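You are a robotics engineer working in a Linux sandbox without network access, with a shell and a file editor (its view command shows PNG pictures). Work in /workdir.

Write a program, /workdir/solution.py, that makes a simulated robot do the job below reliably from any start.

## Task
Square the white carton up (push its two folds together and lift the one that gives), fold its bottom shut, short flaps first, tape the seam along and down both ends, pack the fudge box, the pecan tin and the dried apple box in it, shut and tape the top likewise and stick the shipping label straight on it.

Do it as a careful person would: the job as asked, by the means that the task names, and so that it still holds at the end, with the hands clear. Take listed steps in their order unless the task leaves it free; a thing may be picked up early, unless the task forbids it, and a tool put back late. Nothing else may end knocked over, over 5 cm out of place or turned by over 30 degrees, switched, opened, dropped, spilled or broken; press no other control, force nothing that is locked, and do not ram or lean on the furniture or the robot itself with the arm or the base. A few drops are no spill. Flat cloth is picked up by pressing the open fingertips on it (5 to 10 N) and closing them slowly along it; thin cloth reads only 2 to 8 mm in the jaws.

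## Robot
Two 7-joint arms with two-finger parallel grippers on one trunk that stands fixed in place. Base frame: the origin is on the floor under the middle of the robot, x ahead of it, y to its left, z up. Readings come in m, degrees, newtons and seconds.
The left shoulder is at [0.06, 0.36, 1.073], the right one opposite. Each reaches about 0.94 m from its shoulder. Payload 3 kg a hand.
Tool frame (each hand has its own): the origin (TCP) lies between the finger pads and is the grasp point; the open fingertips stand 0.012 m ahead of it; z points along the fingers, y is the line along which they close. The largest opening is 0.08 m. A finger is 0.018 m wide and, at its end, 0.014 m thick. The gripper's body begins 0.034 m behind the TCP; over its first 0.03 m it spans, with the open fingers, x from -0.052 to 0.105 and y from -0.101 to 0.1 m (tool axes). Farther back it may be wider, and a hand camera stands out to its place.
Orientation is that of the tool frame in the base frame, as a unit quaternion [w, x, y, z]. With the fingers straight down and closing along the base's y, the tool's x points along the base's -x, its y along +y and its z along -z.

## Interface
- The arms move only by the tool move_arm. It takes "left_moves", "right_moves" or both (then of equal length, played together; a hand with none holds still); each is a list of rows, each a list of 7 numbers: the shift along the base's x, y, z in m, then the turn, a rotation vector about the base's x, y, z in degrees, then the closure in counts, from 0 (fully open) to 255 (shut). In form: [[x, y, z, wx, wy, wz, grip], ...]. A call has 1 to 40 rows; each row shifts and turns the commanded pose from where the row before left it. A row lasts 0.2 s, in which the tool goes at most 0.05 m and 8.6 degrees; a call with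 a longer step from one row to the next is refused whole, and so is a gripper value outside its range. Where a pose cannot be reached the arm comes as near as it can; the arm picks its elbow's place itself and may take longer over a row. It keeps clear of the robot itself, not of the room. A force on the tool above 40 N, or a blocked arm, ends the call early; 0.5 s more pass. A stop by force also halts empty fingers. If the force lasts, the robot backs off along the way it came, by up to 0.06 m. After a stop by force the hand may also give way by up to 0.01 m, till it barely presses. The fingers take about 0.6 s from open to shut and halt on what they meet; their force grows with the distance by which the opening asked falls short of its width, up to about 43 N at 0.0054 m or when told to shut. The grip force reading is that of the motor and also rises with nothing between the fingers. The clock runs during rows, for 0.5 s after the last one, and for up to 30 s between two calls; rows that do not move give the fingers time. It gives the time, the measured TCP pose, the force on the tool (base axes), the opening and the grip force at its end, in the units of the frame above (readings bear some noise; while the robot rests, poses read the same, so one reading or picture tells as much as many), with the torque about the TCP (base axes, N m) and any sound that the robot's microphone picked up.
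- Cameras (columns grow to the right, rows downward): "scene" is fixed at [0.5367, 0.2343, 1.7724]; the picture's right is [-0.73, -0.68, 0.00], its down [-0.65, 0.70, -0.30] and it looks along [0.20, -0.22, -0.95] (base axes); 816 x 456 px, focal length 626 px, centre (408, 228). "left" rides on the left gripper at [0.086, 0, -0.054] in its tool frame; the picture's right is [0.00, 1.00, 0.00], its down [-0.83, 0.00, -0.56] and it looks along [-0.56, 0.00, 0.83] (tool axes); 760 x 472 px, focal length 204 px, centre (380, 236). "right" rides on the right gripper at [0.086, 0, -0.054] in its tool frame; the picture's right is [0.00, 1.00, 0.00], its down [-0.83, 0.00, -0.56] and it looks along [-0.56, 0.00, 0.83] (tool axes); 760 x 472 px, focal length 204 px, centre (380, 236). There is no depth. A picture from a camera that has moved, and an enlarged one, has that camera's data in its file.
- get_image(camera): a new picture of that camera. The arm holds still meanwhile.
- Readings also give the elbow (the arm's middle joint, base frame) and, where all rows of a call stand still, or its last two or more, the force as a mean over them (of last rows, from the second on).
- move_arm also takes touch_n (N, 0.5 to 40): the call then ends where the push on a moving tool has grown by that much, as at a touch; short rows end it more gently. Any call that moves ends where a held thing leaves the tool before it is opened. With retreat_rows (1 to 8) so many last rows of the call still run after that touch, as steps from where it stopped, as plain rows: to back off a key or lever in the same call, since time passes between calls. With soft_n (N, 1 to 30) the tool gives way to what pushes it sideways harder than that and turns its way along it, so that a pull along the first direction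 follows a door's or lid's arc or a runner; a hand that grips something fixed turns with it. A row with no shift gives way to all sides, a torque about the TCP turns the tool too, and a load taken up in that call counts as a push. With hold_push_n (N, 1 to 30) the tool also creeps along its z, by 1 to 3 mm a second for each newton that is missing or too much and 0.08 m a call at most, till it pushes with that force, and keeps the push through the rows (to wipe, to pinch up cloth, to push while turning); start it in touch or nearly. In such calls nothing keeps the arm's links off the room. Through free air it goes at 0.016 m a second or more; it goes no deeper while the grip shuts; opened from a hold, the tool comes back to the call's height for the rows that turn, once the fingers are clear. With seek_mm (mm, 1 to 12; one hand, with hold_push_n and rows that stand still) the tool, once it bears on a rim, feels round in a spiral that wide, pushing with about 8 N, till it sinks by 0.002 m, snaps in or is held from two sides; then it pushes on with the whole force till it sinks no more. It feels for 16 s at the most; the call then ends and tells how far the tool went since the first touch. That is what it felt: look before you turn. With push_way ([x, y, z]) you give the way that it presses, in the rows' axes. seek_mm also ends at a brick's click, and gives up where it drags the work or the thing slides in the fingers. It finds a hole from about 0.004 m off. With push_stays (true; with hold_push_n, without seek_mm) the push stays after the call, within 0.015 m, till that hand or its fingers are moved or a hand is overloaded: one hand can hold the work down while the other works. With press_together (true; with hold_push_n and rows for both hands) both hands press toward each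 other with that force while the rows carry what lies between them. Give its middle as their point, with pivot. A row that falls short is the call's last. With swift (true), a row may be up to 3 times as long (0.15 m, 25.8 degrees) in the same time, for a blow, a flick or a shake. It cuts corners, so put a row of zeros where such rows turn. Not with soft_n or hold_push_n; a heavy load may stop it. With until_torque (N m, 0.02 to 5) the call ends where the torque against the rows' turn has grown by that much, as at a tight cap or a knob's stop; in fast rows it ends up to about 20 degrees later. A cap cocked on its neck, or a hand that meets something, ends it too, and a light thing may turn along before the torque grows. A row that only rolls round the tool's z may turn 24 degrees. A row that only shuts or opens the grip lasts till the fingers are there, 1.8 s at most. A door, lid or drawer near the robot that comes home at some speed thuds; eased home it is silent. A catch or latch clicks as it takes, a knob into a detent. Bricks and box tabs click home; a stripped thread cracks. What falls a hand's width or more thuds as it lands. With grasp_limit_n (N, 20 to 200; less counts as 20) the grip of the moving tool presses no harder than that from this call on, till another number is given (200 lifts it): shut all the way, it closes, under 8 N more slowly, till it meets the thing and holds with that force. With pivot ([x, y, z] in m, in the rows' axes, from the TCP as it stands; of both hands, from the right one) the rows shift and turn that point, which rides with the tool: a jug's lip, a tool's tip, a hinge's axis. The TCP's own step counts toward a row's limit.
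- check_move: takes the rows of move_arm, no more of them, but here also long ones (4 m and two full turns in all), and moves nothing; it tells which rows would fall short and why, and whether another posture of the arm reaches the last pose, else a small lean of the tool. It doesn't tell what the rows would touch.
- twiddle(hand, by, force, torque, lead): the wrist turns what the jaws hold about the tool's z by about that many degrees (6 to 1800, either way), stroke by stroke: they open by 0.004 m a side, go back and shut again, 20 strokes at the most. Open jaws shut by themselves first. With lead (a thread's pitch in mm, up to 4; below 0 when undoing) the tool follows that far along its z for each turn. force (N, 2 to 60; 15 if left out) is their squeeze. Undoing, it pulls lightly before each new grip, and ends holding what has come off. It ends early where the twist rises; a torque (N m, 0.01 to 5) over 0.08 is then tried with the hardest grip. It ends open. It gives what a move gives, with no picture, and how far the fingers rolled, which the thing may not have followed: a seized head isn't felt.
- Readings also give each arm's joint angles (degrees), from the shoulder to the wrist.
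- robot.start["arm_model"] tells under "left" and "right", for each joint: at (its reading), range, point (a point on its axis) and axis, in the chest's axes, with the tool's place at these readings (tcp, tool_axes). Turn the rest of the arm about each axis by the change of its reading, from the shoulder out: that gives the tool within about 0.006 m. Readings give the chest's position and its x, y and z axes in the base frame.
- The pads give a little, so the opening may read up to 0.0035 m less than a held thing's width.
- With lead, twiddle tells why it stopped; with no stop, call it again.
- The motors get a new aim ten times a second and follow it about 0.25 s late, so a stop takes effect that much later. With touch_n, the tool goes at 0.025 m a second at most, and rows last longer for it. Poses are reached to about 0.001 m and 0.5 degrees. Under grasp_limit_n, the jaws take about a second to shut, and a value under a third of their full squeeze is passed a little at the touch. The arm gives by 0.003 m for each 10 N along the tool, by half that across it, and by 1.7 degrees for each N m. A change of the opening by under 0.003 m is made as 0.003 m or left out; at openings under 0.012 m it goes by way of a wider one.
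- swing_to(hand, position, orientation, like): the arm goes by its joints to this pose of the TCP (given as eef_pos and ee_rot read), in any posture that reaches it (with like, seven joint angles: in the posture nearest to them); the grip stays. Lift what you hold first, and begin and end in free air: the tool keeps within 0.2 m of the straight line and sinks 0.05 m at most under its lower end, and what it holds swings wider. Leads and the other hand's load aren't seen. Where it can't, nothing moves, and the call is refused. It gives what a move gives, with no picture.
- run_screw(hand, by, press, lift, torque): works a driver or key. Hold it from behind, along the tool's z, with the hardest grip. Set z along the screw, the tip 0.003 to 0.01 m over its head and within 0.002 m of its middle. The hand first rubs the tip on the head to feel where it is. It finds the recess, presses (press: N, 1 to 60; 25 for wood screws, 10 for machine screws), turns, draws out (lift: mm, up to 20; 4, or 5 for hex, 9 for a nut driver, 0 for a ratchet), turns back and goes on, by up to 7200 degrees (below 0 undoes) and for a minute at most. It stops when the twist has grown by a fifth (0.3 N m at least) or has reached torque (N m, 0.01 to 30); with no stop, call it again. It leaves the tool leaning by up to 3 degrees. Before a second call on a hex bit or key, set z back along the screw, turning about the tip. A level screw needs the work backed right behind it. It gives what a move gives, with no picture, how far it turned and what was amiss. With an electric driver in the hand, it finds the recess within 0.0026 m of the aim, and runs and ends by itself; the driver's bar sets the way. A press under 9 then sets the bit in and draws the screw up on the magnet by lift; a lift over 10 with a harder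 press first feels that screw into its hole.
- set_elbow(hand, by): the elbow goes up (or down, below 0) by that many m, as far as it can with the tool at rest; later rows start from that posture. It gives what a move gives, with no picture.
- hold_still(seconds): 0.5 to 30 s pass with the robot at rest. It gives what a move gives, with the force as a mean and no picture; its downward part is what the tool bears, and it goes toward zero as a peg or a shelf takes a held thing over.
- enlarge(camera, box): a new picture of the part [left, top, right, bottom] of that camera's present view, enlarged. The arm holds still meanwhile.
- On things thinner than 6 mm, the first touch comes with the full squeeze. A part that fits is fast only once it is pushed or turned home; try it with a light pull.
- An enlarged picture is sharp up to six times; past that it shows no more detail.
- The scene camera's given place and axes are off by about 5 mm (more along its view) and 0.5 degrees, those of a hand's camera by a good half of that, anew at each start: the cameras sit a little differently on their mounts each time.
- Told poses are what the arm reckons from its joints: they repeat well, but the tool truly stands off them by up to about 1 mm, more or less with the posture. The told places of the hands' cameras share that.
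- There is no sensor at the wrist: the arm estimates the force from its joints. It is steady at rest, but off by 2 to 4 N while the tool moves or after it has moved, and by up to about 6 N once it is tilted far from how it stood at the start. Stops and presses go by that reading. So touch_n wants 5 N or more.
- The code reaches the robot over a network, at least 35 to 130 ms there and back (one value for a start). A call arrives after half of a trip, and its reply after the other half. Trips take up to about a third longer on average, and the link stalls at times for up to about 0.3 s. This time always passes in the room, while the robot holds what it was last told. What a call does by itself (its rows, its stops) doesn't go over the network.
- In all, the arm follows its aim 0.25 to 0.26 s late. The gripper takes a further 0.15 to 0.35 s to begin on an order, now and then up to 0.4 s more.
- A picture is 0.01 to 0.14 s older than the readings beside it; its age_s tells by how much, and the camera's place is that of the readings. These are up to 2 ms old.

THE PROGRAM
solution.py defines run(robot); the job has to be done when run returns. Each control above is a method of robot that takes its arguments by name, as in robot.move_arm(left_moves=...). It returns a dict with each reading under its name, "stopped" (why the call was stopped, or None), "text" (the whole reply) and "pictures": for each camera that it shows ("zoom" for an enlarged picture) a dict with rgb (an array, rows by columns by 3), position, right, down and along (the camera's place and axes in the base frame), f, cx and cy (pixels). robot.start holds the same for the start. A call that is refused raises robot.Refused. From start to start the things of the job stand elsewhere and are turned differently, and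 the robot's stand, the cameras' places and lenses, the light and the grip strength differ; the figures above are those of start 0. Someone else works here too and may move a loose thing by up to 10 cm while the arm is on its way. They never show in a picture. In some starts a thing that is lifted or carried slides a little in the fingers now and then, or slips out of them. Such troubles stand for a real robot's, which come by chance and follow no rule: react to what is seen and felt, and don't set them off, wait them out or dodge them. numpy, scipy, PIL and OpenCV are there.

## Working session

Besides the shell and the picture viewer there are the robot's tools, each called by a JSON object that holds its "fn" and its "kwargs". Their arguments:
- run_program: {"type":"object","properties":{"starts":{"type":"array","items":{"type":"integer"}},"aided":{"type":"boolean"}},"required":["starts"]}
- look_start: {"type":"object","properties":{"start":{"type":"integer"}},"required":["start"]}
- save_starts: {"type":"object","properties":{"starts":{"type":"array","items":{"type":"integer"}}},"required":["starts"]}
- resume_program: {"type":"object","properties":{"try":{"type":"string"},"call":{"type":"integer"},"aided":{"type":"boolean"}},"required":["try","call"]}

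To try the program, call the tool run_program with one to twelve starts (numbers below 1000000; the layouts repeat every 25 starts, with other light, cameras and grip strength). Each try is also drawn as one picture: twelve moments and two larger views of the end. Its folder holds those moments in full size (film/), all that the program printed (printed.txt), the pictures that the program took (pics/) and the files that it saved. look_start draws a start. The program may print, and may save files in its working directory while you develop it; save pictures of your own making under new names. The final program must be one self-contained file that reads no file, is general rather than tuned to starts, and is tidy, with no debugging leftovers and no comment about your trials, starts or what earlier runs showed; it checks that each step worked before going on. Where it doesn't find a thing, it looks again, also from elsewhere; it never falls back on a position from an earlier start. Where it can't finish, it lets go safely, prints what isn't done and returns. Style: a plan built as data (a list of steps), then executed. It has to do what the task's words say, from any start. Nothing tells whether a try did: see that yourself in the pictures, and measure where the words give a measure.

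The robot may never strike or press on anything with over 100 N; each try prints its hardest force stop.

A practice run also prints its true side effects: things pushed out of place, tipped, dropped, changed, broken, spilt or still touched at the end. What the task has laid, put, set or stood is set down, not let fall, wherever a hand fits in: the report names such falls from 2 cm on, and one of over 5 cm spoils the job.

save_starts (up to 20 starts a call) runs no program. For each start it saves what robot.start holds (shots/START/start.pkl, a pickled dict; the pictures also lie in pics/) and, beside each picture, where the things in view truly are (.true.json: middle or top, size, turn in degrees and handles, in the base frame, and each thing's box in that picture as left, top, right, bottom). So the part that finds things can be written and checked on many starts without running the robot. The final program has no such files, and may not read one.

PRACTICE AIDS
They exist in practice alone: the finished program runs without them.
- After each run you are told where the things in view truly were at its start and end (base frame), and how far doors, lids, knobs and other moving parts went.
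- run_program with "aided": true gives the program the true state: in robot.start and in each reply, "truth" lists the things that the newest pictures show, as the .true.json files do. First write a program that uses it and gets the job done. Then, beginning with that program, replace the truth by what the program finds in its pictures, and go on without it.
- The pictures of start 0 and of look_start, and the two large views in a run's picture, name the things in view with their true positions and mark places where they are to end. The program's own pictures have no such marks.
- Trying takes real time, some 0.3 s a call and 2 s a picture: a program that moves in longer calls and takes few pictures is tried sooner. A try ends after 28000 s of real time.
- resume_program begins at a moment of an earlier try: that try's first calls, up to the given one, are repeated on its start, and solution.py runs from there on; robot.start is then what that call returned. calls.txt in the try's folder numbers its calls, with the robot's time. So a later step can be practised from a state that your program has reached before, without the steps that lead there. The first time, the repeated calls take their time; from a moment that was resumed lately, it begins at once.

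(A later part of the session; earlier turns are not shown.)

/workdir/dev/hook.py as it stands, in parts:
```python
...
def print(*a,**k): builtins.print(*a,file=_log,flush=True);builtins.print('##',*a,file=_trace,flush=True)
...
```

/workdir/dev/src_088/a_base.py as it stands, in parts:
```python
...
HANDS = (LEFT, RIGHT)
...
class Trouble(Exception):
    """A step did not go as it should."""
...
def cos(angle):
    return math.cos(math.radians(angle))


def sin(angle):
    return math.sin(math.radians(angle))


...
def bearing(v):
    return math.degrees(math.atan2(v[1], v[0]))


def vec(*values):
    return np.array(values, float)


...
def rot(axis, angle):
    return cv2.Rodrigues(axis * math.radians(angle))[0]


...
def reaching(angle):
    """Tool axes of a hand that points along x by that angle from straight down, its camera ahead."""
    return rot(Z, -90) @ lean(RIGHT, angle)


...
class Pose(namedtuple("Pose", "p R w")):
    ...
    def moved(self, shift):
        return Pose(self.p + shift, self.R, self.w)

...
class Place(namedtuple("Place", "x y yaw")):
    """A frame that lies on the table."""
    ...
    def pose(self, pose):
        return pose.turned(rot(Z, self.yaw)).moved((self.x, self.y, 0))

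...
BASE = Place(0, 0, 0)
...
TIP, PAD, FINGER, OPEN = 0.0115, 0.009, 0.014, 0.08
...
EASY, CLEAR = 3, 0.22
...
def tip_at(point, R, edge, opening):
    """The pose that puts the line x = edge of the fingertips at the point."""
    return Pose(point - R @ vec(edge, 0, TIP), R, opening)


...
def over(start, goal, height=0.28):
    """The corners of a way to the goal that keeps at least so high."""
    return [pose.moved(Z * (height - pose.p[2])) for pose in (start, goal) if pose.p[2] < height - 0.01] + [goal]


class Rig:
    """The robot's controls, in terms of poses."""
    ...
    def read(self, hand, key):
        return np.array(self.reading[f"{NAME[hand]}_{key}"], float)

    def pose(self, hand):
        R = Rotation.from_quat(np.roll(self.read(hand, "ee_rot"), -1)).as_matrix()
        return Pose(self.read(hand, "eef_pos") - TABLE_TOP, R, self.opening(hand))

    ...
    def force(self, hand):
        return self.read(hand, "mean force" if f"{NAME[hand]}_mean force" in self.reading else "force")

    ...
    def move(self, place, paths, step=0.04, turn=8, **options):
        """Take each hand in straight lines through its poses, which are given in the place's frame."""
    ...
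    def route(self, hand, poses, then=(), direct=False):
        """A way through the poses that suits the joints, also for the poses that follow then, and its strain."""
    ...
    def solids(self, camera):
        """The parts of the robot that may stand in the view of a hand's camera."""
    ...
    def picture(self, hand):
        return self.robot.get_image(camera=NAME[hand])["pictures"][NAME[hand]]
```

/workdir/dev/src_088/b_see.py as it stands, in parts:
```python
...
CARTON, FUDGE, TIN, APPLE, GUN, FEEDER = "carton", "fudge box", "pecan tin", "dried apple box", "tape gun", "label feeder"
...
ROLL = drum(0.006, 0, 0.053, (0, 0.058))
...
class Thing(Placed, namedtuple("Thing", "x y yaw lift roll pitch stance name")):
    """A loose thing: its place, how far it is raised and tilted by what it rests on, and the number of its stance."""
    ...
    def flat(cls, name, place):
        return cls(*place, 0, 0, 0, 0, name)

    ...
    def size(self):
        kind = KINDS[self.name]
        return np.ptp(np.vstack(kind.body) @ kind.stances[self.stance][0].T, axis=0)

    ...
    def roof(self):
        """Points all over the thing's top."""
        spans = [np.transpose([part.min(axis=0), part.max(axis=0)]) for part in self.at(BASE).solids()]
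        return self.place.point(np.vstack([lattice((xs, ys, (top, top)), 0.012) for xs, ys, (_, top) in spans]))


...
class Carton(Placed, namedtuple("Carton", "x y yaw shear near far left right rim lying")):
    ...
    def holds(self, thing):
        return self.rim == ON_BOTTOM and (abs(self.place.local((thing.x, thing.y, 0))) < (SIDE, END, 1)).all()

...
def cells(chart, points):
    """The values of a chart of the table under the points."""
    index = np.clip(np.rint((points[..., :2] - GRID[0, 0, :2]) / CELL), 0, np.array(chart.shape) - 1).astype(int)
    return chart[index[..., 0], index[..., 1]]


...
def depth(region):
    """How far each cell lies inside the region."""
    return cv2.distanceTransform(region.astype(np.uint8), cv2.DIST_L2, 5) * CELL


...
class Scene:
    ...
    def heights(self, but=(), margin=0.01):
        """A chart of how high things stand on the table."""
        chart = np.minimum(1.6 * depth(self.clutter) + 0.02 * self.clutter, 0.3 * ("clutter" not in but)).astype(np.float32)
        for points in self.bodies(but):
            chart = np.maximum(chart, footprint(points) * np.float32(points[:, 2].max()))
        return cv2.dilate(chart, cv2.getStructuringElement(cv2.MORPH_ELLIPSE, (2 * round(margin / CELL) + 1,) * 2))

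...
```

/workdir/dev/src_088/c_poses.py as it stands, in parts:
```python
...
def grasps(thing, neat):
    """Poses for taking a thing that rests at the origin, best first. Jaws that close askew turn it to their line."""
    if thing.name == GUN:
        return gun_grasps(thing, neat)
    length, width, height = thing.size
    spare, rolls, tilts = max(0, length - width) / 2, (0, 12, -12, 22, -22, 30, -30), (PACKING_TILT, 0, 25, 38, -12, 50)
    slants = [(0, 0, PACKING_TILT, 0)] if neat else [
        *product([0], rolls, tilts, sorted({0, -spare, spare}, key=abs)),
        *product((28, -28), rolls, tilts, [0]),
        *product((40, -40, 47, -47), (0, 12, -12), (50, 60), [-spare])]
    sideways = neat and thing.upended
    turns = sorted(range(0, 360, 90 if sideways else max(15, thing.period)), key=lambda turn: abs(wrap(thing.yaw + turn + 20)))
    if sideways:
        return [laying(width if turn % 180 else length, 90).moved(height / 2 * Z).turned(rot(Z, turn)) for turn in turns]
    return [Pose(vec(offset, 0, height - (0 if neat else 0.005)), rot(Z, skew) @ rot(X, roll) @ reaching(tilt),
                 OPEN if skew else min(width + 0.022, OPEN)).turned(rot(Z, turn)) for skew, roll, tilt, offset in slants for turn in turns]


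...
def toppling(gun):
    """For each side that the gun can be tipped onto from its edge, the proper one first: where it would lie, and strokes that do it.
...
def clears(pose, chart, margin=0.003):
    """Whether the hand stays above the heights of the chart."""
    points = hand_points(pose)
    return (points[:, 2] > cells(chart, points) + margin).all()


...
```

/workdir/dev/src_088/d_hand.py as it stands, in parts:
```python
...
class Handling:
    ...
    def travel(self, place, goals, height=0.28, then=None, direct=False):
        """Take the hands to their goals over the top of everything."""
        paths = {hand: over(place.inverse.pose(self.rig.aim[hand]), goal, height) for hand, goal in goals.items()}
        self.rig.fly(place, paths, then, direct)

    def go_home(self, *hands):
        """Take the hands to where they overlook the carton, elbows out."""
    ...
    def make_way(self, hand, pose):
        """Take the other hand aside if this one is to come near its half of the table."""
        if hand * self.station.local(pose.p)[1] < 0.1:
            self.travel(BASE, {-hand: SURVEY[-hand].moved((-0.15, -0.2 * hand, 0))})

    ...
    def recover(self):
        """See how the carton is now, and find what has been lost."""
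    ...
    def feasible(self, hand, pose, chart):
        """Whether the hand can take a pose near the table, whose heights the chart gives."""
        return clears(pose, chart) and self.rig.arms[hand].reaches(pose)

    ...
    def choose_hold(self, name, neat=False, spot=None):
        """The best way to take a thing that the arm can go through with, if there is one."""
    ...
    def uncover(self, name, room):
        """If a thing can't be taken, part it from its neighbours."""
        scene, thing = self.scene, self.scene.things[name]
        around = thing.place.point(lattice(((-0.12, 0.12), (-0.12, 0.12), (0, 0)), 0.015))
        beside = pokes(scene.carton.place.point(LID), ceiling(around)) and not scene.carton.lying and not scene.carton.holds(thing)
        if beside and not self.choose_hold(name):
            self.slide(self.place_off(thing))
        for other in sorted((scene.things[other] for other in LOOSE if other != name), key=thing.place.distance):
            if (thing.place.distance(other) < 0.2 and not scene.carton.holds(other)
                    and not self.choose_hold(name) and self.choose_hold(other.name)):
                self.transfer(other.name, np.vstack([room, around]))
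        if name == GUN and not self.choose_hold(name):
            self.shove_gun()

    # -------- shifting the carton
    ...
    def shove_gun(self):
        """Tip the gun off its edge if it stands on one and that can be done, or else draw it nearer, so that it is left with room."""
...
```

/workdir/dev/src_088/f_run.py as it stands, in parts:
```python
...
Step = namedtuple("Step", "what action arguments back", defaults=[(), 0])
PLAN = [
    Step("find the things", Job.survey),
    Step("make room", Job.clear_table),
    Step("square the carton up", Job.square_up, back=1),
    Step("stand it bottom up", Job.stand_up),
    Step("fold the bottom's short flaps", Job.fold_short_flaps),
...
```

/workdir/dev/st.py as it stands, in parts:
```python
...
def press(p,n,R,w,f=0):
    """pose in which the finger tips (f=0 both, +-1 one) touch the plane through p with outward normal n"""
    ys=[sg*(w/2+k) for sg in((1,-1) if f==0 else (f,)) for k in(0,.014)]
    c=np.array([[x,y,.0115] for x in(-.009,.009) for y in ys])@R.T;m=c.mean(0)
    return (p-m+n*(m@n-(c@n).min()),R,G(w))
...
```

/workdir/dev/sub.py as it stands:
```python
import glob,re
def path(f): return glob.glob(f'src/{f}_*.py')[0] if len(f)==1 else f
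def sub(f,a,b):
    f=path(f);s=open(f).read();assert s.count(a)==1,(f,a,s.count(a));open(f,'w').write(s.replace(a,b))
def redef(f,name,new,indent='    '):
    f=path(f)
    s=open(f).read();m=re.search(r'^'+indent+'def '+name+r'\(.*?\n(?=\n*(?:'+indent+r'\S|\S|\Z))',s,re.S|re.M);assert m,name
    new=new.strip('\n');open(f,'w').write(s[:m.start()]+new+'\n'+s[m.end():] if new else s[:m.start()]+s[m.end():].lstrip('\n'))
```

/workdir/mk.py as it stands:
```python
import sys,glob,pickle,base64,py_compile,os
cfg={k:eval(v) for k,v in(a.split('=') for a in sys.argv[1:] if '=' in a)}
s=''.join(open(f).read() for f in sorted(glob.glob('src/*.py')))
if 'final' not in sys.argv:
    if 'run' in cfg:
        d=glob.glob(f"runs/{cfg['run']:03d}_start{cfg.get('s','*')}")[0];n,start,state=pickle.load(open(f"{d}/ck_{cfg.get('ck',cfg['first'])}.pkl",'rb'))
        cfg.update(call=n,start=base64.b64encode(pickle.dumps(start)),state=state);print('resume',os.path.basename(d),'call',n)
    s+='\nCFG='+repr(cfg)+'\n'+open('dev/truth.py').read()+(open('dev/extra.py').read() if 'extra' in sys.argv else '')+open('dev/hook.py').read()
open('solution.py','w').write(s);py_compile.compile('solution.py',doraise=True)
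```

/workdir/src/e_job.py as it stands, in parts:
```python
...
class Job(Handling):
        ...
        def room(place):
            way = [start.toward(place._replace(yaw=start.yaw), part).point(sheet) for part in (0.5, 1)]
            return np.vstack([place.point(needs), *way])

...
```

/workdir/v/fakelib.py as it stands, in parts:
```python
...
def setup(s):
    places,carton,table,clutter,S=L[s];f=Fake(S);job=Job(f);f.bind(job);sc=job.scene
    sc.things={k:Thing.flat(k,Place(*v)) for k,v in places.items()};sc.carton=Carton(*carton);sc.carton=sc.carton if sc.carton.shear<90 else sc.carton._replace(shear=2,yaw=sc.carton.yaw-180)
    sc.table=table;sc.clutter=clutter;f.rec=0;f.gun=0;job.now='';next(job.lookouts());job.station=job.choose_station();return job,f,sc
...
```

View /workdir/runs/089_start352/film.png

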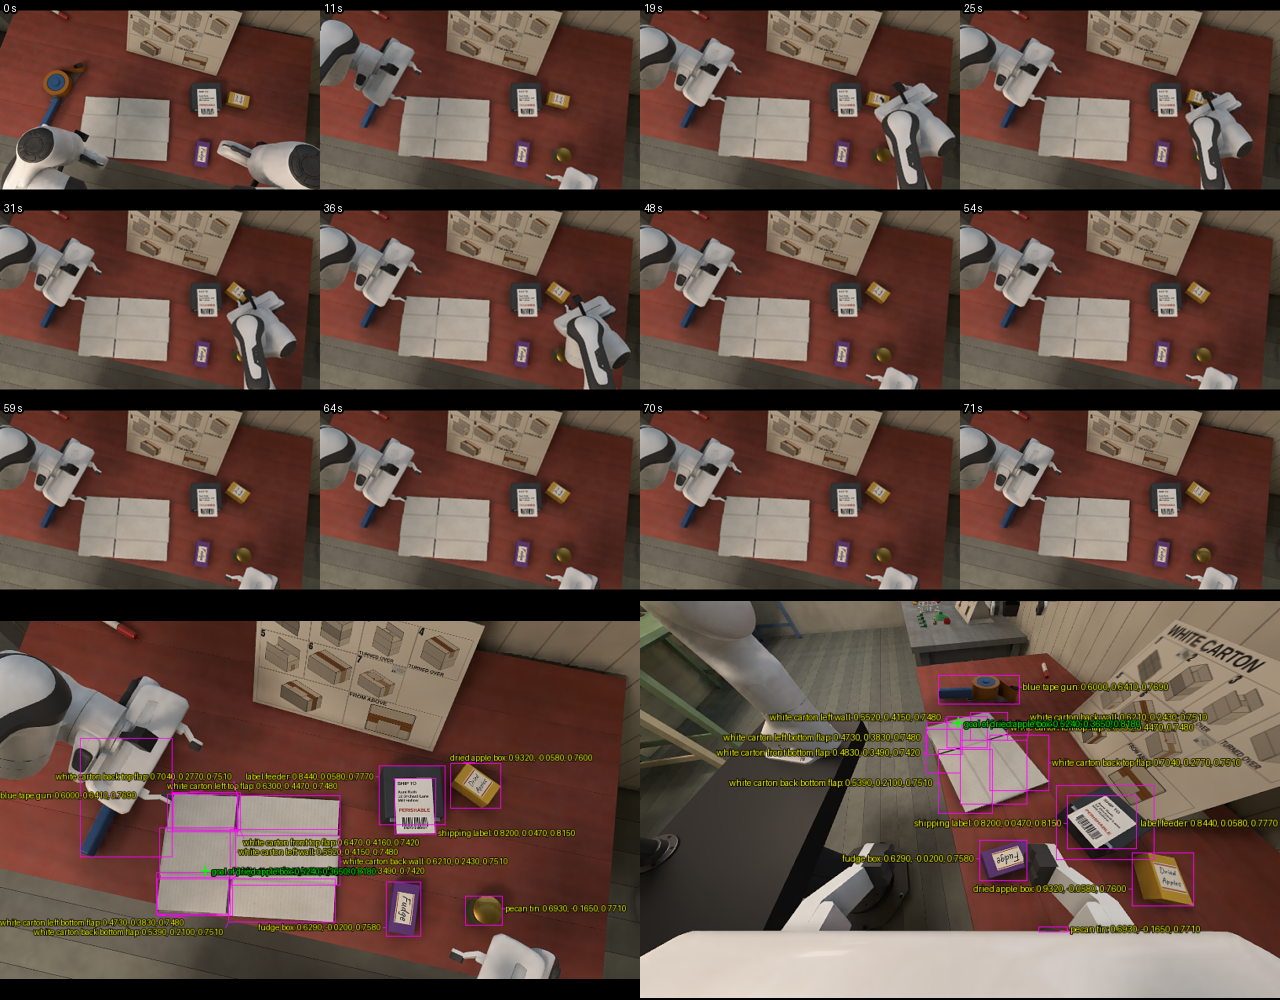

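```bash
cd /workdir && cat > /tmp/e.py <<'EOF'
exec(open('dev/sub.py').read())
redef('c','drawing','''
def drawing(thing, shoulder):
    """For each way that leads toward the shoulder: where a thing would lie, and strokes that press on its top and draw it there."""
    middle = thing.solids([ROLL] if thing.name == GUN else None)[0].mean(axis=0)
    if thing.name != GUN:
        rise, slants = thing.size[2] / 2 - 0.006, product((0, 0.012), [0], (0, 20, -20, 40, -40, 55, -55), range(0, 57, 7))
    elif thing.stance > 1:
        rise, slants = 0.042, product([0.012], (0, 90, -90), [0], range(0, 50, 7))
    else:
        rise, slants = 0.018, product((0.02, 0.038), [0], [0], range(0, 50, 7))
    place = Place(*middle[:2], bearing(middle - shoulder))
    presses = [place.pose(tip_at(vec(-inset, 0, middle[2] + rise), rot(Z, swerve) @ reaching(tilt) @ rot(Z, spin),
                                 0 if spin else -PAD * (tilt > 25), 0 if spin else 0.02)) for inset, spin, swerve, tilt in slants]
    shifts = [rot(Z, place.yaw + turn) @ vec(-0.11, 0, 0) for turn in sorted(range(-80, 81, 20), key=abs)]
    return [(thing.roof() + shift, [[press.moved(0.022 * Z), press, press.moved(shift)] for press in presses]) for shift in shifts]
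''',indent='')
redef('d','shove_gun','')
sub('d','''        if name == GUN and not self.choose_hold(name):
            self.shove_gun()
''','''        if not scene.carton.holds(thing) and not self.choose_hold(name):
            self.shove(name)

    def shove(self, name):
        """Draw a thing nearer, or rather tip it over if it is the gun standing on an edge, so that it is left with room."""
        rig, scene, thing = self.rig, self.scene, self.scene.things[name]
        chart, whole = scene.heights(but=[name], margin=0.005), scene.heights(margin=0)
        leeway = np.minimum(depth((chart == 0) & scene.table), 0.01)
        shoulder = min((arm.shoulder for arm in rig.arms.values()), key=thing.place.distance)
        for choices in (toppling(thing) if name == GUN and thing.stance > 1 else [], drawing(thing, shoulder)):
            strokes = [stroke for _, some in sorted(choices, key=lambda choice: -cells(leeway, choice[0]).sum()) for stroke in some]
            for stroke, hand in product(strokes, HANDS):
                if (clears(stroke[0], whole) and all(self.feasible(hand, pose, chart) for pose in stroke)
                        and rig.route(hand, over(rig.aim[hand], stroke[0]), stroke)[1] < EASY):
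                    self.make_way(hand, stroke[0])
                    self.travel(BASE, {hand: stroke[0].moved(0.04 * Z)}, then={hand: stroke})
                    self.lost.add(name)
                    rig.move(BASE, {hand: stroke}, 0.007)
                    self.go_home(hand)
                    self.recover()
                    return
        self.lost.add(name)
        raise Trouble(f"the {name} can't be got at")
''')
sub('d','self.shove_gun()','self.shove(GUN)')
sub('c','''        *product((28, -28), rolls, tilts, [0]),
        *product((40, -40, 47, -47), (0, 12, -12), (50, 60), [-spare])]
''','''        *product((28, -28), rolls, tilts, [0])]
''')
EOF
python3 /tmp/e.py; grep -n "def holds" -A5 src/b_see.py; grep -n "def reaches" -A6 src/a_base.py; grep -n "righting a fallen" -A4 src/d_hand.py
cat > /tmp/t.py <<'EOF'
exec(open('v/fakelib.py').read())
for P in ((0.901,-0.071,11),(0.905,-0.068,11),(0.915,-0.065,0),(0.932,-0.058,-12),(0.92,-0.15,60),(0.94,-0.25,60),(0.95,-0.3,0)):
    job,f,sc=setup(2);job.go_home(*HANDS);sc.things[APPLE]=Thing.flat(APPLE,Place(*P));t=time.time()
    print(P,'hold',bool(job.choose_hold(APPLE)),round(time.time()-t,1),end=' ')
    job.recover=lambda:None;job.go_home=lambda *h:None
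    try:
        job.shove(APPLE);a=f.aim[-1];print(a.p,a.R[:,2],f.notes,round(time.time()-t,1))
    except Trouble as e: print(e,round(time.time()-t,1))
EOF
python3 /tmp/t.py
```

```text
149:    def holds(self, thing):
150-        return self.rim == ON_BOTTOM and (abs(self.place.local((thing.x, thing.y, 0))) < (SIDE, END, 1)).all()
151-
152-    def panels(self):
153-        """For the four walls and then their flaps: the middle of the foot, and the half width, height and thickness."""
154-        across = vec(sin(self.shear), -cos(self.shear), 0) * WIDTH / 2
240:    def reaches(self, pose):
241-        """Whether some posture takes the pose well within the joints' ranges."""
242-        found = (self.solve(pose, start, 50) for start in POSTURES)
243-        return self.slack(pose) > 0.004 and any(miss < 0.001 and self.margin(joints) > 6 for joints, miss in found)
244-
245-    def slack(self, pose):
246-        """How much farther the arm could stretch at this pose."""
376:    # -------- righting a fallen gun
377-
378-    def roll_gun_over(self):
379-        """Hold the gun up, and let the right hand roll it round by the end of its handle."""
380-        rig, gun = self.rig, self.scene.things[GUN]
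(0.901, -0.071, 11) hold False 0.1 [ 0.779 -0.074  0.049] [ 0.52   0.421 -0.743] {'swl': [48.0, '[-60 31 45 102 40 81 58]', 'go_home:8'], 'swr': [48.0, '[-29 1 45 134 81 61 51]', 'go_home:8']} 1.1
(0.905, -0.068, 11) hold False 0.1 [ 0.807 -0.144  0.048] [ 0.388  0.647 -0.656] {'swl': [48.0, '[-60 31 45 102 40 81 58]', 'go_home:8'], 'swr': [48.0, '[-29 1 45 134 81 61 51]', 'go_home:8']} 0.8
(0.915, -0.065, 0) hold False 0.1 the dried apple box can't be got at 1.1
(0.932, -0.058, -12) hold False 0.1 the dried apple box can't be got at 0.4
(0.92, -0.15, 60) hold True 0.1 [ 0.814 -0.176  0.049] [ 0.557  0.136 -0.819] {'swl': [48.0, '[-60 31 45 102 40 81 58]', 'go_home:8'], 'swr': [48.0, '[-29 1 45 134 81 61 51]', 'go_home:8']} 0.4
(0.94, -0.25, 60) hold True 0.1 [ 0.83  -0.264  0.049] [ 0.664  0.083 -0.743] {'swl': [48.0, '[-60 31 45 102 40 81 58]', 'go_home:8'], 'swr': [48.0, '[-29 1 45 134 81 61 51]', 'go_home:8']} 0.5
(0.95, -0.3, 0) hold True 0.1 [ 0.839 -0.307  0.049] [ 0.668  0.045 -0.743] {'swl': [48.0, '[-60 31 45 102 40 81 58]', 'go_home:8'], 'swr': [48.0, '[-29 1 45 134 81 61 51]', 'go_home:8']} 0.5
```

```bash
cd /workdir && cat > /tmp/e.py <<'EOF'
exec(open('dev/sub.py').read())
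sub('c','''    if thing.name != GUN:
        rise, slants = thing.size[2] / 2 - 0.006, product((0, 0.012), [0], (0, 20, -20, 40, -40, 55, -55), range(0, 57, 7))
''','''    place = Place(*middle[:2], bearing(middle - shoulder))
    if thing.name != GUN:
        spare = 0.5 / np.linalg.norm(rot(Z, place.yaw - thing.yaw) @ X / thing.size) - 0.015
        rise, slants = thing.size[2] / 2 - 0.006, product((0, spare / 2, spare), [0], sorted(range(-60, 61, 10), key=abs), range(7, 57, 7))
''')
sub('c','''    place = Place(*middle[:2], bearing(middle - shoulder))
    presses''','''    presses''')
sub('c','''        *product((28, -28), rolls, tilts, [0])]
''','''        *product((28, -28), rolls, tilts, [0]),
        *product((40, -40, 47, -47), (0, 12, -12), (50, 60), [-spare])]
''')
EOF
python3 /tmp/e.py
cat > /tmp/t.py <<'EOF'
exec(open('v/fakelib.py').read())
rng=np.random.default_rng(0);_g=grasps;C=Counter()
job,f,sc=setup(2);job.go_home(*HANDS)
class Done(Exception): pass
def stop(*a,**k): raise Done
job.make_way=stop
Ps=[(0.901,-0.071,11),(0.905,-0.068,11),(0.915,-0.065,0),(0.932,-0.058,-12)]+[(0.06+r*cos(b),-0.36+r*sin(b),rng.uniform(-90,90)) for r,b in zip(rng.uniform(.86,.94,90),rng.uniform(10,20,90))]
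for P in Ps:
    sc.things[APPLE]=Thing.flat(APPLE,Place(*P));t=time.time()
    grasps=_g;steep=bool(job.choose_hold(APPLE))
    grasps=lambda t,n:_g(t,n)[:-48];plain=bool(job.choose_hold(APPLE))
    try: job.shove(APPLE)
    except Done: d=True
    except Trouble: d=False
    C[plain,steep,d]+=1
    if (steep and not plain and not d) or P in Ps[:4]: print(np.array(P),plain,steep,d,round(time.time()-t,1))
print(C)
EOF
python3 /tmp/t.py
```

```text
[ 0.901 -0.071 11.   ] False True True 1.1
[ 0.905 -0.068 11.   ] False True True 1.1
[ 0.915 -0.065  0.   ] False True True 0.9
[  0.932  -0.058 -12.   ] False False False 1.4
Counter({(True, True, True): 29, (False, False, False): 28, (False, False, True): 21, (False, True, True): 16})
```

```bash
cd /workdir && cat > /tmp/e.py <<'EOF'
exec(open('dev/sub.py').read())
sub('c','''        *product((28, -28), rolls, tilts, [0]),
        *product((40, -40, 47, -47), (0, 12, -12), (50, 60), [-spare])]
''','''        *product((28, -28), rolls, tilts, [0])]
''')
EOF
python3 /tmp/e.py
cat > dev/extra.py <<'EOF'
def first(job):
    job.go_home(*HANDS)
    job.todo=getattr(job,'todo',[FUDGE,TIN,APPLE])
    while job.todo: job.shove(job.todo.pop())
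PLAN[1]=Step('shove',first)
EOF
python3 mk.py extra truth=0 tol=15 fmax=22 cap=2400 zoom=0 last=1
```

```text
(no output)
```

{"fn": "run_program", "kwargs": {"starts": [352,1202,1227,1211,1207], "aided": true}}

```text
start 352: the program ran to its end; ended at 108 s after 55 calls; force stops 0; side effects: none; picture: runs/090_start352/film.png
truly, at the start (base frame, m): fudge box middle [0.629, -0.02, 0.758], turned -164.0 degrees; white carton inside top [0.524, 0.365, 0.818], turned -68.0 degrees; pecan tin middle [0.693, -0.165, 0.771], turned 56.0 degrees; dried apple box middle [0.901, -0.071, 0.76], turned 11.0 degrees; shipping label middle [0.82, 0.047, 0.815], turned -64.0 degrees; white carton left bottom flap middle [0.473, 0.383, 0.748], turned to 0.0 degrees (shut 90.0, open 0.0); white carton front bottom flap middle [0.483, 0.349, 0.742], turned to 0.0 degrees (shut 90.0, open 0.0); white carton left wall middle [0.552, 0.415, 0.748], turned to 2.0 degrees (shut 90.0, open 0.0); white carton back bottom flap middle [0.539, 0.21, 0.751], turned to 0.0 degrees (shut 90.0, open 0.0); white carton left top flap middle [0.63, 0.447, 0.748], turned to 0.0 degrees (shut 90.0, open 0.0); white carton back wall middle [0.621, 0.243, 0.751], turned to 178.0 degrees (shut 90.0, open 0.0); white carton front top flap middle [0.647, 0.416, 0.742], turned to 0.0 degrees (shut 90.0, open 0.0); white carton right bottom flap middle [0.556, 0.179, 0.744], turned to -0.0 degrees (shut 90.0, open 0.0); white carton right wall middle [0.635, 0.211, 0.744], turned to 2.0 degrees (shut 90.0, open 0.0); white carton back top flap middle [0.704, 0.277, 0.751], turned to 0.0 degrees (shut 90.0, open 0.0); label feeder middle [0.844, 0.058, 0.777], turned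 -64.0 degrees
truly, at the end (base frame, m): fudge box middle [0.557, 0.062, 0.758], turned -164.0 degrees; white carton inside top [0.524, 0.365, 0.818], turned -68.0 degrees; pecan tin middle [0.594, -0.122, 0.771], turned 57.0 degrees; dried apple box middle [0.899, -0.073, 0.76], turned 19.0 degrees; shipping label middle [0.82, 0.047, 0.815], turned -64.0 degrees; white carton left top flap middle [0.63, 0.447, 0.748], turned to 0.0 degrees (shut 90.0, open 0.0); white carton front top flap middle [0.647, 0.416, 0.742], turned to 0.0 degrees (shut 90.0, open 0.0); white carton left wall middle [0.552, 0.415, 0.748], turned to 2.0 degrees (shut 90.0, open 0.0); white carton back top flap middle [0.704, 0.277, 0.751], turned to 0.0 degrees (shut 90.0, open 0.0); white carton back wall middle [0.621, 0.243, 0.751], turned to 178.0 degrees (shut 90.0, open 0.0); white carton left bottom flap middle [0.473, 0.383, 0.748], turned to 0.0 degrees (shut 90.0, open 0.0); white carton front bottom flap middle [0.483, 0.349, 0.742], turned to 0.0 degrees (shut 90.0, open 0.0); blue tape gun middle [0.6, 0.641, 0.769], turned 4.0 degrees; white carton back bottom flap middle [0.539, 0.21, 0.751], turned to 0.0 degrees (shut 90.0, open 0.0); label feeder middle [0.844, 0.058, 0.777], turned -64.0 degrees
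truly, parts that move: white carton left bottom flap turns from 90 (shut) to 0 (open) degrees: 0 at the start, 0 to 0 on the way, 0 at the end; white carton front bottom flap turns from 90 (shut) to 0 (open) degrees: 0 at the start, 0 to 0 on the way, 0 at the end; white carton left wall turns from 90 (shut) to 0 (open) degrees: 2 at the start, 2 to 2 on the way, 2 at the end; white carton back bottom flap turns from 90 (shut) to 0 (open) degrees: 0 at the start, 0 to 0 on the way, 0 at the end; white carton left top flap turns from 90 (shut) to 0 (open) degrees: 0 at the start, 0 to 0 on the way, 0 at the end; white carton back wall turns from 90 (shut) to 0 (open) degrees: 178 at the start, 178 to 178 on the way, 178 at the end; white carton front top flap turns from 90 (shut) to 0 (open) degrees: 0 at the start, 0 to 0 on the way, 0 at the end; white carton right bottom flap turns from 90 (shut) to 0 (open) degrees: -0 at the start, -0 to -0 on the way, -0 at the end

start 1202: the program ran to its end; ended at 116 s after 55 calls; force stops 0; side effects: none; picture: runs/090_start1202/film.png
truly, at the start (base frame, m): fudge box middle [0.629, -0.02, 0.758], turned -164.0 degrees; white carton inside top [0.524, 0.365, 0.818], turned -68.0 degrees; pecan tin middle [0.693, -0.165, 0.771], turned 56.0 degrees; dried apple box middle [0.901, -0.071, 0.76], turned 11.0 degrees; shipping label middle [0.82, 0.047, 0.815], turned -64.0 degrees; white carton left bottom flap middle [0.473, 0.383, 0.748], turned to 0.0 degrees (shut 90.0, open 0.0); white carton front bottom flap middle [0.483, 0.349, 0.742], turned to 0.0 degrees (shut 90.0, open 0.0); white carton left wall middle [0.552, 0.415, 0.748], turned to 2.0 degrees (shut 90.0, open 0.0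); white carton back bottom flap middle [0.539, 0.21, 0.751], turned to 0.0 degrees (shut 90.0, open 0.0); white carton left top flap middle [0.63, 0.447, 0.748], turned to 0.0 degrees (shut 90.0, open 0.0); white carton front top flap middle [0.647, 0.416, 0.742], turned to 0.0 degrees (shut 90.0, open 0.0); white carton back wall middle [0.621, 0.243, 0.751], turned to 178.0 degrees (shut 90.0, open 0.0); white carton right bottom flap middle [0.556, 0.179, 0.744], turned to -0.0 degrees (shut 90.0, open 0.0); white carton right wall middle [0.635, 0.211, 0.744], turned to 2.0 degrees (shut 90.0, open 0.0); label feeder middle [0.844, 0.058, 0.777], turned -64.0 degrees; white carton back top flap middle [0.704, 0.277, 0.751], turned to 0.0 degrees (shut 90.0, open 0.0)
truly, at the end (base frame, m): fudge box middle [0.558, 0.06, 0.758], turned -166.0 degrees; white carton inside top [0.524, 0.365, 0.818], turned -68.0 degrees; pecan tin middle [0.597, -0.123, 0.771], turned 53.0 degrees; dried apple box middle [0.888, -0.073, 0.76], turned 22.0 degrees; shipping label middle [0.82, 0.047, 0.815], turned -64.0 degrees; white carton left top flap middle [0.63, 0.447, 0.748], turned to 0.0 degrees (shut 90.0, open 0.0); white carton front top flap middle [0.647, 0.416, 0.742], turned to 0.0 degrees (shut 90.0, open 0.0); white carton left wall middle [0.552, 0.415, 0.748], turned to 2.0 degrees (shut 90.0, open 0.0); white carton back top flap middle [0.704, 0.277, 0.751], turned to 0.0 degrees (shut 90.0, open 0.0); white carton back wall middle [0.621, 0.243, 0.751], turned to 178.0 degrees (shut 90.0, open 0.0); white carton left bottom flap middle [0.473, 0.383, 0.748], turned to 0.0 degrees (shut 90.0, open 0.0); white carton front bottom flap middle [0.483, 0.349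, 0.742], turned to 0.0 degrees (shut 90.0, open 0.0); blue tape gun middle [0.6, 0.641, 0.769], turned 4.0 degrees; white carton back bottom flap middle [0.539, 0.21, 0.751], turned to 0.0 degrees (shut 90.0, open 0.0); label feeder middle [0.844, 0.058, 0.777], turned -64.0 degrees
truly, parts that move: white carton left bottom flap turns from 90 (shut) to 0 (open) degrees: 0 at the start, 0 to 0 on the way, 0 at the end; white carton front bottom flap turns from 90 (shut) to 0 (open) degrees: 0 at the start, 0 to 0 on the way, 0 at the end; white carton left wall turns from 90 (shut) to 0 (open) degrees: 2 at the start, 2 to 2 on the way, 2 at the end; white carton back bottom flap turns from 90 (shut) to 0 (open) degrees: 0 at the start, 0 to 0 on the way, 0 at the end; white carton left top flap turns from 90 (shut) to 0 (open) degrees: 0 at the start, 0 to 0 on the way, 0 at the end; white carton front top flap turns from 90 (shut) to 0 (open) degrees: 0 at the start, 0 to 0 on the way, 0 at the end; white carton back wall turns from 90 (shut) to 0 (open) degrees: 178 at the start, 178 to 178 on the way, 178 at the end; white carton right bottom flap turns from 90 (shut) to 0 (open) degrees: -0 at the start, -0 to -0 on the way, -0 at the end

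start 1227: the program ran to its end; ended at 118 s after 63 calls; force stops 0; side effects: none; picture: runs/090_start1227/film.png
truly, at the start (base frame, m): fudge box middle [0.629, -0.02, 0.758], turned -164.0 degrees; white carton inside top [0.524, 0.365, 0.818], turned -68.0 degrees; pecan tin middle [0.693, -0.165, 0.771], turned 56.0 degrees; dried apple box middle [0.901, -0.071, 0.76], turned 11.0 degrees; shipping label middle [0.82, 0.047, 0.815], turned -64.0 degrees; white carton left bottom flap middle [0.473, 0.383, 0.748], turned to 0.0 degrees (shut 90.0, open 0.0); white carton left wall middle [0.552, 0.415, 0.748], turned to 2.0 degrees (shut 90.0, open 0.0); white carton front bottom flap middle [0.483, 0.349, 0.742], turned to 0.0 degrees (shut 90.0, open 0.0); white carton left top flap middle [0.63, 0.447, 0.748], turned to 0.0 degrees (shut 90.0, open 0.0); white carton front top flap middle [0.647, 0.416, 0.742], turned to 0.0 degrees (shut 90.0, open 0.0); white carton back bottom flap middle [0.539, 0.21, 0.751], turned to 0.0 degrees (shut 90.0, open 0.0); white carton back wall middle [0.621, 0.243, 0.751], turned to 178.0 degrees (shut 90.0, open 0.0); blue tape gun middle [0.6, 0.641, 0.769], turned 4.0 degrees; white carton back top flap middle [0.704, 0.277, 0.751], turned to 0.0 degrees (shut 90.0, open 0.0); white carton right bottom flap middle [0.556, 0.179, 0.744], turned to -0.0 degrees (shut 90.0, open 0.0); white carton right wall middle [0.635, 0.211, 0.744], turned to 2.0 degrees (shut 90.0, open 0.0)
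truly, at the end (base frame, m): fudge box middle [0.558, 0.062, 0.758], turned -164.0 degrees; white carton inside top [0.524, 0.365, 0.818], turned -68.0 degrees; pecan tin middle [0.593, -0.122, 0.771], turned 56.0 degrees; dried apple box middle [0.896, -0.072, 0.76], turned 19.0 degrees; shipping label middle [0.82, 0.047, 0.815], turned -64.0 degrees; white carton left top flap middle [0.63, 0.447, 0.748], turned to 0.0 degrees (shut 90.0, open 0.0); white carton front top flap middle [0.647, 0.416, 0.742], turned to 0.0 degrees (shut 90.0, open 0.0); white carton back top flap middle [0.704, 0.277, 0.751], turned to 0.0 degrees (shut 90.0, open 0.0); white carton left wall middle [0.552, 0.415, 0.748], turned to 2.0 degrees (shut 90.0, open 0.0); white carton back wall middle [0.621, 0.243, 0.751], turned to 178.0 degrees (shut 90.0, open 0.0); blue tape gun middle [0.6, 0.641, 0.769], turned 4.0 degrees; white carton left bottom flap middle [0.473, 0.383, 0.748], turned to 0.0 degrees (shut 90.0, open 0.0); white carton back bottom flap middle [0.539, 0.21, 0.751], turned to 0.0 degrees (shut 90.0, open 0.0); white carton front bottom flap middle [0.483, 0.349, 0.742], turned to 0.0 degrees (shut 90.0, open 0.0); leaflet middle [1.034, 0.274, 0.873], turned -81.0 degrees; label feeder middle [0.844, 0.058, 0.777], turned -64.0 degrees
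truly, parts that move: white carton left bottom flap turns from 90 (shut) to 0 (open) degrees: 0 at the start, 0 to 0 on the way, 0 at the end; white carton left wall turns from 90 (shut) to 0 (open) degrees: 2 at the start, 2 to 2 on the way, 2 at the end; white carton front bottom flap turns from 90 (shut) to 0 (open) degrees: 0 at the start, 0 to 0 on the way, 0 at the end; white carton left top flap turns from 90 (shut) to 0 (open) degrees: 0 at the start, 0 to 0 on the way, 0 at the end; white carton front top flap turns from 90 (shut) to 0 (open) degrees: 0 at the start, 0 to 0 on the way, 0 at the end; white carton back bottom flap turns from 90 (shut) to 0 (open) degrees: 0 at the start, 0 to 0 on the way, 0 at the end; white carton back wall turns from 90 (shut) to 0 (open) degrees: 178 at the start, 178 to 178 on the way, 178 at the end; white carton back top flap turns from 90 (shut) to 0 (open) degrees: 0 at the start, 0 to 0 on the way, 0 at the end

start 1211: the program ran to its end; ended at 141 s after 72 calls; force stops 0; side effects: none; picture: runs/090_start1211/film.png
truly, at the start (base frame, m): fudge box middle [0.7, -0.147, 0.758], turned -40.0 degrees; white carton inside top [0.729, 0.366, 0.818], turned -104.0 degrees; pecan tin middle [0.871, 0.015, 0.771], turned -132.0 degrees; dried apple box middle [0.774, -0.266, 0.76], turned -175.0 degrees; shipping label middle [0.924, -0.132, 0.815], turned -98.0 degrees; white carton back bottom flap middle [0.65, 0.231, 0.751], turned to 0.0 degrees (shut 90.0, open 0.0); white carton right bottom flap middle [0.645, 0.196, 0.744], turned to -0.0 degrees (shut 90.0, open 0.0); label feeder middle [0.95, -0.136, 0.777], turned -98.0 degrees; white carton front bottom flap middle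 [0.686, 0.377, 0.742], turned to 0.0 degrees (shut 90.0, open 0.0); white carton left bottom flap middle [0.698, 0.41, 0.748], turned to 0.0 degrees (shut 90.0, open 0.0); white carton back wall middle [0.736, 0.21, 0.751], turned to 178.0 degrees (shut 90.0, open 0.0); white carton right wall middle [0.728, 0.175, 0.744], turned to 2.0 degrees (shut 90.0, open 0.0); white carton right top flap middle [0.81, 0.155, 0.744], turned to -0.0 degrees (shut 90.0, open 0.0); white carton back top flap middle [0.823, 0.188, 0.751], turned to 0.0 degrees (shut 90.0, open 0.0)
truly, at the end (base frame, m): fudge box middle [0.65, -0.052, 0.758], turned -40.0 degrees; white carton inside top [0.729, 0.366, 0.818], turned -104.0 degrees; pecan tin middle [0.912, 0.096, 0.771], turned -129.0 degrees; dried apple box middle [0.667, -0.281, 0.76], turned -175.0 degrees; shipping label middle [0.924, -0.132, 0.815], turned -98.0 degrees; white carton left wall middle [0.781, 0.389, 0.748], turned to 2.0 degrees (shut 90.0, open 0.0); white carton left bottom flap middle [0.698, 0.41, 0.748], turned to 0.0 degrees (shut 90.0, open 0.0); white carton front bottom flap middle [0.686, 0.377, 0.742], turned to 0.0 degrees (shut 90.0, open 0.0); white carton left top flap middle [0.863, 0.369, 0.748], turned to 0.0 degrees (shut 90.0, open 0.0); white carton front top flap middle [0.859, 0.334, 0.742], turned to 0.0 degrees (shut 90.0, open 0.0); white carton back wall middle [0.736, 0.21, 0.751], turned to 178.0 degrees (shut 90.0, open 0.0); white carton back bottom flap middle [0.65, 0.231, 0.751], turned to 0.0 degrees (shut 90.0, open 0.0); white carton back top flap middle [0.823, 0.188, 0.751], turned to 0.0 degrees (shut 90.0, open 0.0); white carton right wall middle [0.728, 0.175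, 0.744], turned to 2.0 degrees (shut 90.0, open 0.0); white carton right bottom flap middle [0.645, 0.196, 0.744], turned to -0.0 degrees (shut 90.0, open 0.0); white carton right top flap middle [0.81, 0.155, 0.744], turned to -0.0 degrees (shut 90.0, open 0.0)
truly, parts that move: white carton back bottom flap turns from 90 (shut) to 0 (open) degrees: 0 at the start, 0 to 0 on the way, 0 at the end; white carton right bottom flap turns from 90 (shut) to 0 (open) degrees: -0 at the start, -0 to -0 on the way, -0 at the end; white carton front bottom flap turns from 90 (shut) to 0 (open) degrees: 0 at the start, 0 to 0 on the way, 0 at the end; white carton left bottom flap turns from 90 (shut) to 0 (open) degrees: 0 at the start, 0 to 0 on the way, 0 at the end; white carton back wall turns from 90 (shut) to 0 (open) degrees: 178 at the start, 178 to 178 on the way, 178 at the end; white carton right wall turns from 90 (shut) to 0 (open) degrees: 2 at the start, 2 to 2 on the way, 2 at the end; white carton right top flap turns from 90 (shut) to 0 (open) degrees: -0 at the start, -0 to -0 on the way, -0 at the end; white carton back top flap turns from 90 (shut) to 0 (open) degrees: 0 at the start, 0 to 0 on the way, 0 at the end

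start 1207: the program ran to its end; ended at 142 s after 72 calls; force stops 0; side effects: none; picture: runs/090_start1207/film.png
truly, at the start (base frame, m): fudge box middle [0.704, -0.075, 0.758], turned -59.0 degrees; white carton inside top [0.648, 0.241, 0.818], turned -85.0 degrees; pecan tin middle [0.902, 0.202, 0.771], turned -104.0 degrees; dried apple box middle [0.696, -0.199, 0.76], turned -162.0 degrees; shipping label middle [0.849, -0.073, 0.815], turned -120.0 degrees; white carton left bottom flap middle [0.605, 0.272, 0.748], turned to 0.0 degrees (shut 90.0, open 0.0); white carton front bottom flap middle [0.604, 0.237, 0.742], turned to 0.0 degrees (shut 90.0, open 0.0); white carton left wall middle [0.689, 0.28, 0.748], turned to 2.0 degrees (shut 90.0, open 0.0); white carton left top flap middle [0.774, 0.288, 0.748], turned to 0.0 degrees (shut 90.0, open 0.0); white carton front top flap middle [0.781, 0.253, 0.742], turned to 0.0 degrees (shut 90.0, open 0.0); white carton back bottom flap middle [0.618, 0.087, 0.751], turned to 0.0 degrees (shut 90.0, open 0.0); white carton back wall middle [0.707, 0.096, 0.751], turned to 178.0 degrees (shut 90.0, open 0.0); blue tape gun middle [0.743, 0.563, 0.769], turned -24.0 degrees; white carton back top flap middle [0.795, 0.104, 0.751], turned to 0.0 degrees (shut 90.0, open 0.0)
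truly, at the end (base frame, m): white carton middle [0.693, 0.245, 0.742], turned -85.0 degrees; fudge box middle [0.627, -0.149, 0.758], turned -54.0 degrees; white carton inside top [0.648, 0.241, 0.818], turned -85.0 degrees; pecan tin middle [0.866, 0.305, 0.771], turned -104.0 degrees; dried apple box middle [0.634, -0.288, 0.76], turned -162.0 degrees; shipping label middle [0.849, -0.073, 0.815], turned -120.0 degrees; blue tape gun middle [0.743, 0.563, 0.769], turned -24.0 degrees; white carton left top flap middle [0.774, 0.288, 0.748], turned to 0.0 degrees (shut 90.0, open 0.0); white carton left wall middle [0.689, 0.28, 0.748], turned to 2.0 degrees (shut 90.0, open 0.0); white carton back bottom flap middle [0.618, 0.087, 0.751], turned to 0.0 degrees (shut 90.0, open 0.0); white carton front top flap middle [0.781, 0.253, 0.742], turned to 0.0 degrees (shut 90.0, open 0.0); white carton left bottom flap middle [0.605, 0.272, 0.748], turned to 0.0 degrees (shut 90.0, open 0.0); white carton back wall middle [0.707, 0.096, 0.751], turned to 178.0 degrees (shut 90.0, open 0.0); white carton front bottom flap middle [0.604, 0.237, 0.742], turned to 0.0 degrees (shut 90.0, open 0.0); white carton back top flap middle [0.795, 0.104, 0.751], turned to 0.0 degrees (shut 90.0, open 0.0); label feeder middle [0.872, -0.086, 0.777], turned -120.0 degrees
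truly, parts that move: white carton left bottom flap turns from 90 (shut) to 0 (open) degrees: 0 at the start, 0 to 0 on the way, 0 at the end; white carton front bottom flap turns from 90 (shut) to 0 (open) degrees: 0 at the start, 0 to 0 on the way, 0 at the end; white carton left wall turns from 90 (shut) to 0 (open) degrees: 2 at the start, 2 to 2 on the way, 2 at the end; white carton left top flap turns from 90 (shut) to 0 (open) degrees: 0 at the start, 0 to 0 on the way, 0 at the end; white carton front top flap turns from 90 (shut) to 0 (open) degrees: 0 at the start, 0 to 0 on the way, 0 at the end; white carton back bottom flap turns from 90 (shut) to 0 (open) degrees: 0 at the start, 0 to 0 on the way, 0 at the end; white carton back wall turns from 90 (shut) to 0 (open) degrees: 178 at the start, 178 to 178 on the way, 178 at the end; white carton back top flap turns from 90 (shut) to 0 (open) degrees: 0 at the start, 0 to 0 on the way, 0 at the end
```

```bash
cd /workdir && for d in runs/090_*; do echo "== $d"; grep "mo shove:\|see.*LOST\|TROUBLE" $d/trace.txt | cut -c1-140; done
```

```text
== runs/090_start1202
9 28s mo shove:1570 |r p[812 -142 48] w20.4 F[-1 -2 2] q[8 57 11 81 85 19 64] 
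##     see 18 dried apple box [-0 3 0]  [0. 0. 0. 0.] LOST? c[ 0.888 -0.073  0.76 ] size[0.05  0.085 0.04 ]
25 58s mo shove:1570 |r p[592 -120 75] w20.1 F[0 -2 15] q[12 29 11 124 -17 20 -160] 
##     see 36 pecan tin [-3 2 0]  [0. 0. 0. 0.] MOVED [-95 41] 0 LOST? c[ 0.597 -0.123  0.771] size[0.056 0.056 0.062]
42 94s mo shove:1570 |l p[555 61 48] w18.9 F[4 -3 9] q[-12 43 43 118 -59 39 -77] 
##     see 52 fudge box [2 -1 1]  [0. 0. 0. 0.] MOVED [-68 79] -1 LOST? c[0.558 0.06  0.758] size[0.1   0.052 0.036]
== runs/090_start1207
11 33s mo shove:1570 |r p[636 -289 53] w19.8 F[2 2 14] q[-25 36 29 122 -40 23 -160] 
##     see 23 dried apple box [3 2 1]  [0. 0. 0. 0.] MOVED [-65 -87] -1 LOST? c[ 0.634 -0.288  0.76 ] size[0.05  0.085 0.04 ]
31 75s mo shove:1570 |l p[866 305 76] w19.8 F[2 -7 13] q[-28 70 46 71 -60 39 -160] 
##     see 43 pecan tin [-2 2 0]  [0. 0. 0. 0.] MOVED [-38 102] 0 LOST? c[0.866 0.305 0.771] size[0.056 0.056 0.062]
53 116s mo shove:1570 |l p[628 -152 48] w20.1 F[-1 4 12] q[18 69 42 66 -54 60 -90] 
##     see 69 fudge box [3 1 0]  [0. 0. 0. 0.] MOVED [-80 -73] 4 LOST? c[ 0.627 -0.149  0.758] size[0.1   0.052 0.036]
== runs/090_start1211
10 31s mo shove:1570 |r p[671 -284 53] w20.2 F[7 1 13] q[-29 42 35 114 -48 29 -149] 
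##     see 21 dried apple box [3 1 2]  [0. 0. 0. 0.] MOVED [-111 -11] -0 LOST? c[ 0.667 -0.281  0.76 ] size[0.05  0.085 0.04 ]
30 72s mo shove:1570 |l p[764 17 71] w20.2 F[1 1 4] q[0 60 28 84 -75 16 -126] 
##     see 45 pecan tin [-2 3 0]  [0. 0. 0. 0.] MOVED [38 84] 0 LOST? c[0.912 0.096 0.771] size[0.056 0.056 0.062]
53 114s mo shove:1570 |r p[652 -51 48] w19.8 F[-0 -3 15] q[0 47 29 102 -40 33 -145] 
##     see 67 fudge box [1 -0 1]  [0. 0. 0. 0.] MOVED [-52 97] -1 LOST? c[ 0.65  -0.052  0.758] size[0.1   0.052 0.036]
== runs/090_start1227
10 27s mo shove:1570 |r p[815 -143 49] w19.7 F[-1 2 1] q[20 57 -7 80 96 28 65] 
##     see 20 dried apple box [-2 -2 -0]  [0. 0. 0. 0.] LOST? c[ 0.896 -0.072  0.76 ] size[0.05  0.085 0.04 ]
28 60s mo shove:1570 |r p[597 -123 75] w20.3 F[4 -1 17] q[-6 32 28 122 -36 25 -148] 
##     see 40 pecan tin [-2 -0 0]  [0. 0. 0. 0.] MOVED [-102 43] 0 LOST? c[ 0.593 -0.122  0.771] size[0.056 0.056 0.062]
48 97s mo shove:1570 |l p[557 60 48] w20.2 F[2 -2 15] q[-17 47 49 117 -65 44 -74] 
##     see 60 fudge box [0 0 0]  [0. 0. 0. 0.] MOVED [-71 82] 1 LOST? c[0.558 0.062 0.758] size[0.1   0.052 0.036]
== runs/090_start352
9 27s mo shove:1570 |r p[813 -143 48] w19.7 F[3 -1 -1] q[7 57 12 81 84 18 65] 
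##     see 18 dried apple box [-1 1 -0]  [0. 0. 0. 0.] LOST? c[ 0.899 -0.073  0.76 ] size[0.05  0.085 0.04 ]
23 54s mo shove:1570 |r p[596 -123 76] w20.3 F[8 -1 17] q[10 29 12 124 -19 21 -159] 
##     see 32 pecan tin [-2 2 0]  [0. 0. 0. 0.] MOVED [-99 43] 0 LOST? c[ 0.594 -0.122  0.771] size[0.056 0.056 0.062]
40 88s mo shove:1570 |l p[556 60 48] w19.7 F[0 -2 11] q[-12 44 43 117 -60 40 -76] 
##     see 52 fudge box [1 -0 0]  [0. 0. 0. 0.] MOVED [-71 82] 1 LOST? c[0.557 0.062 0.758] size[0.1   0.052 0.036]
```

```bash
cd /workdir && cat > dev/extra.py <<'EOF'
def first(job):
    job.go_home(*HANDS)
    mv=Rig.move
    def move(rig,place,paths,step=0.04,*a,**k):
        if step!=0.007: return mv(rig,place,paths,step,*a,**k)
        (h,(up,down,end)),=paths.items();print(down.p,down.R[:,2],end.p)
        for p in [up,down]+[down.moved((end.p-down.p)*t) for t in(.1,.2,.35,.5)]:
            mv(rig,place,{h:[p]},step);rig.picture(h);print(rig.pose(h).p,rig.force(h),rig.robot.T.get(APPLE))
        raise SystemError
    Rig.move=move
    job.shove(APPLE)
PLAN[1]=Step('shove',first)
EOF
python3 mk.py extra truth=0 tol=15 fmax=22 cap=2400 zoom=0 first=1 last=1 run=90 s=352
```

```text
resume 090_start352 call 3
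```

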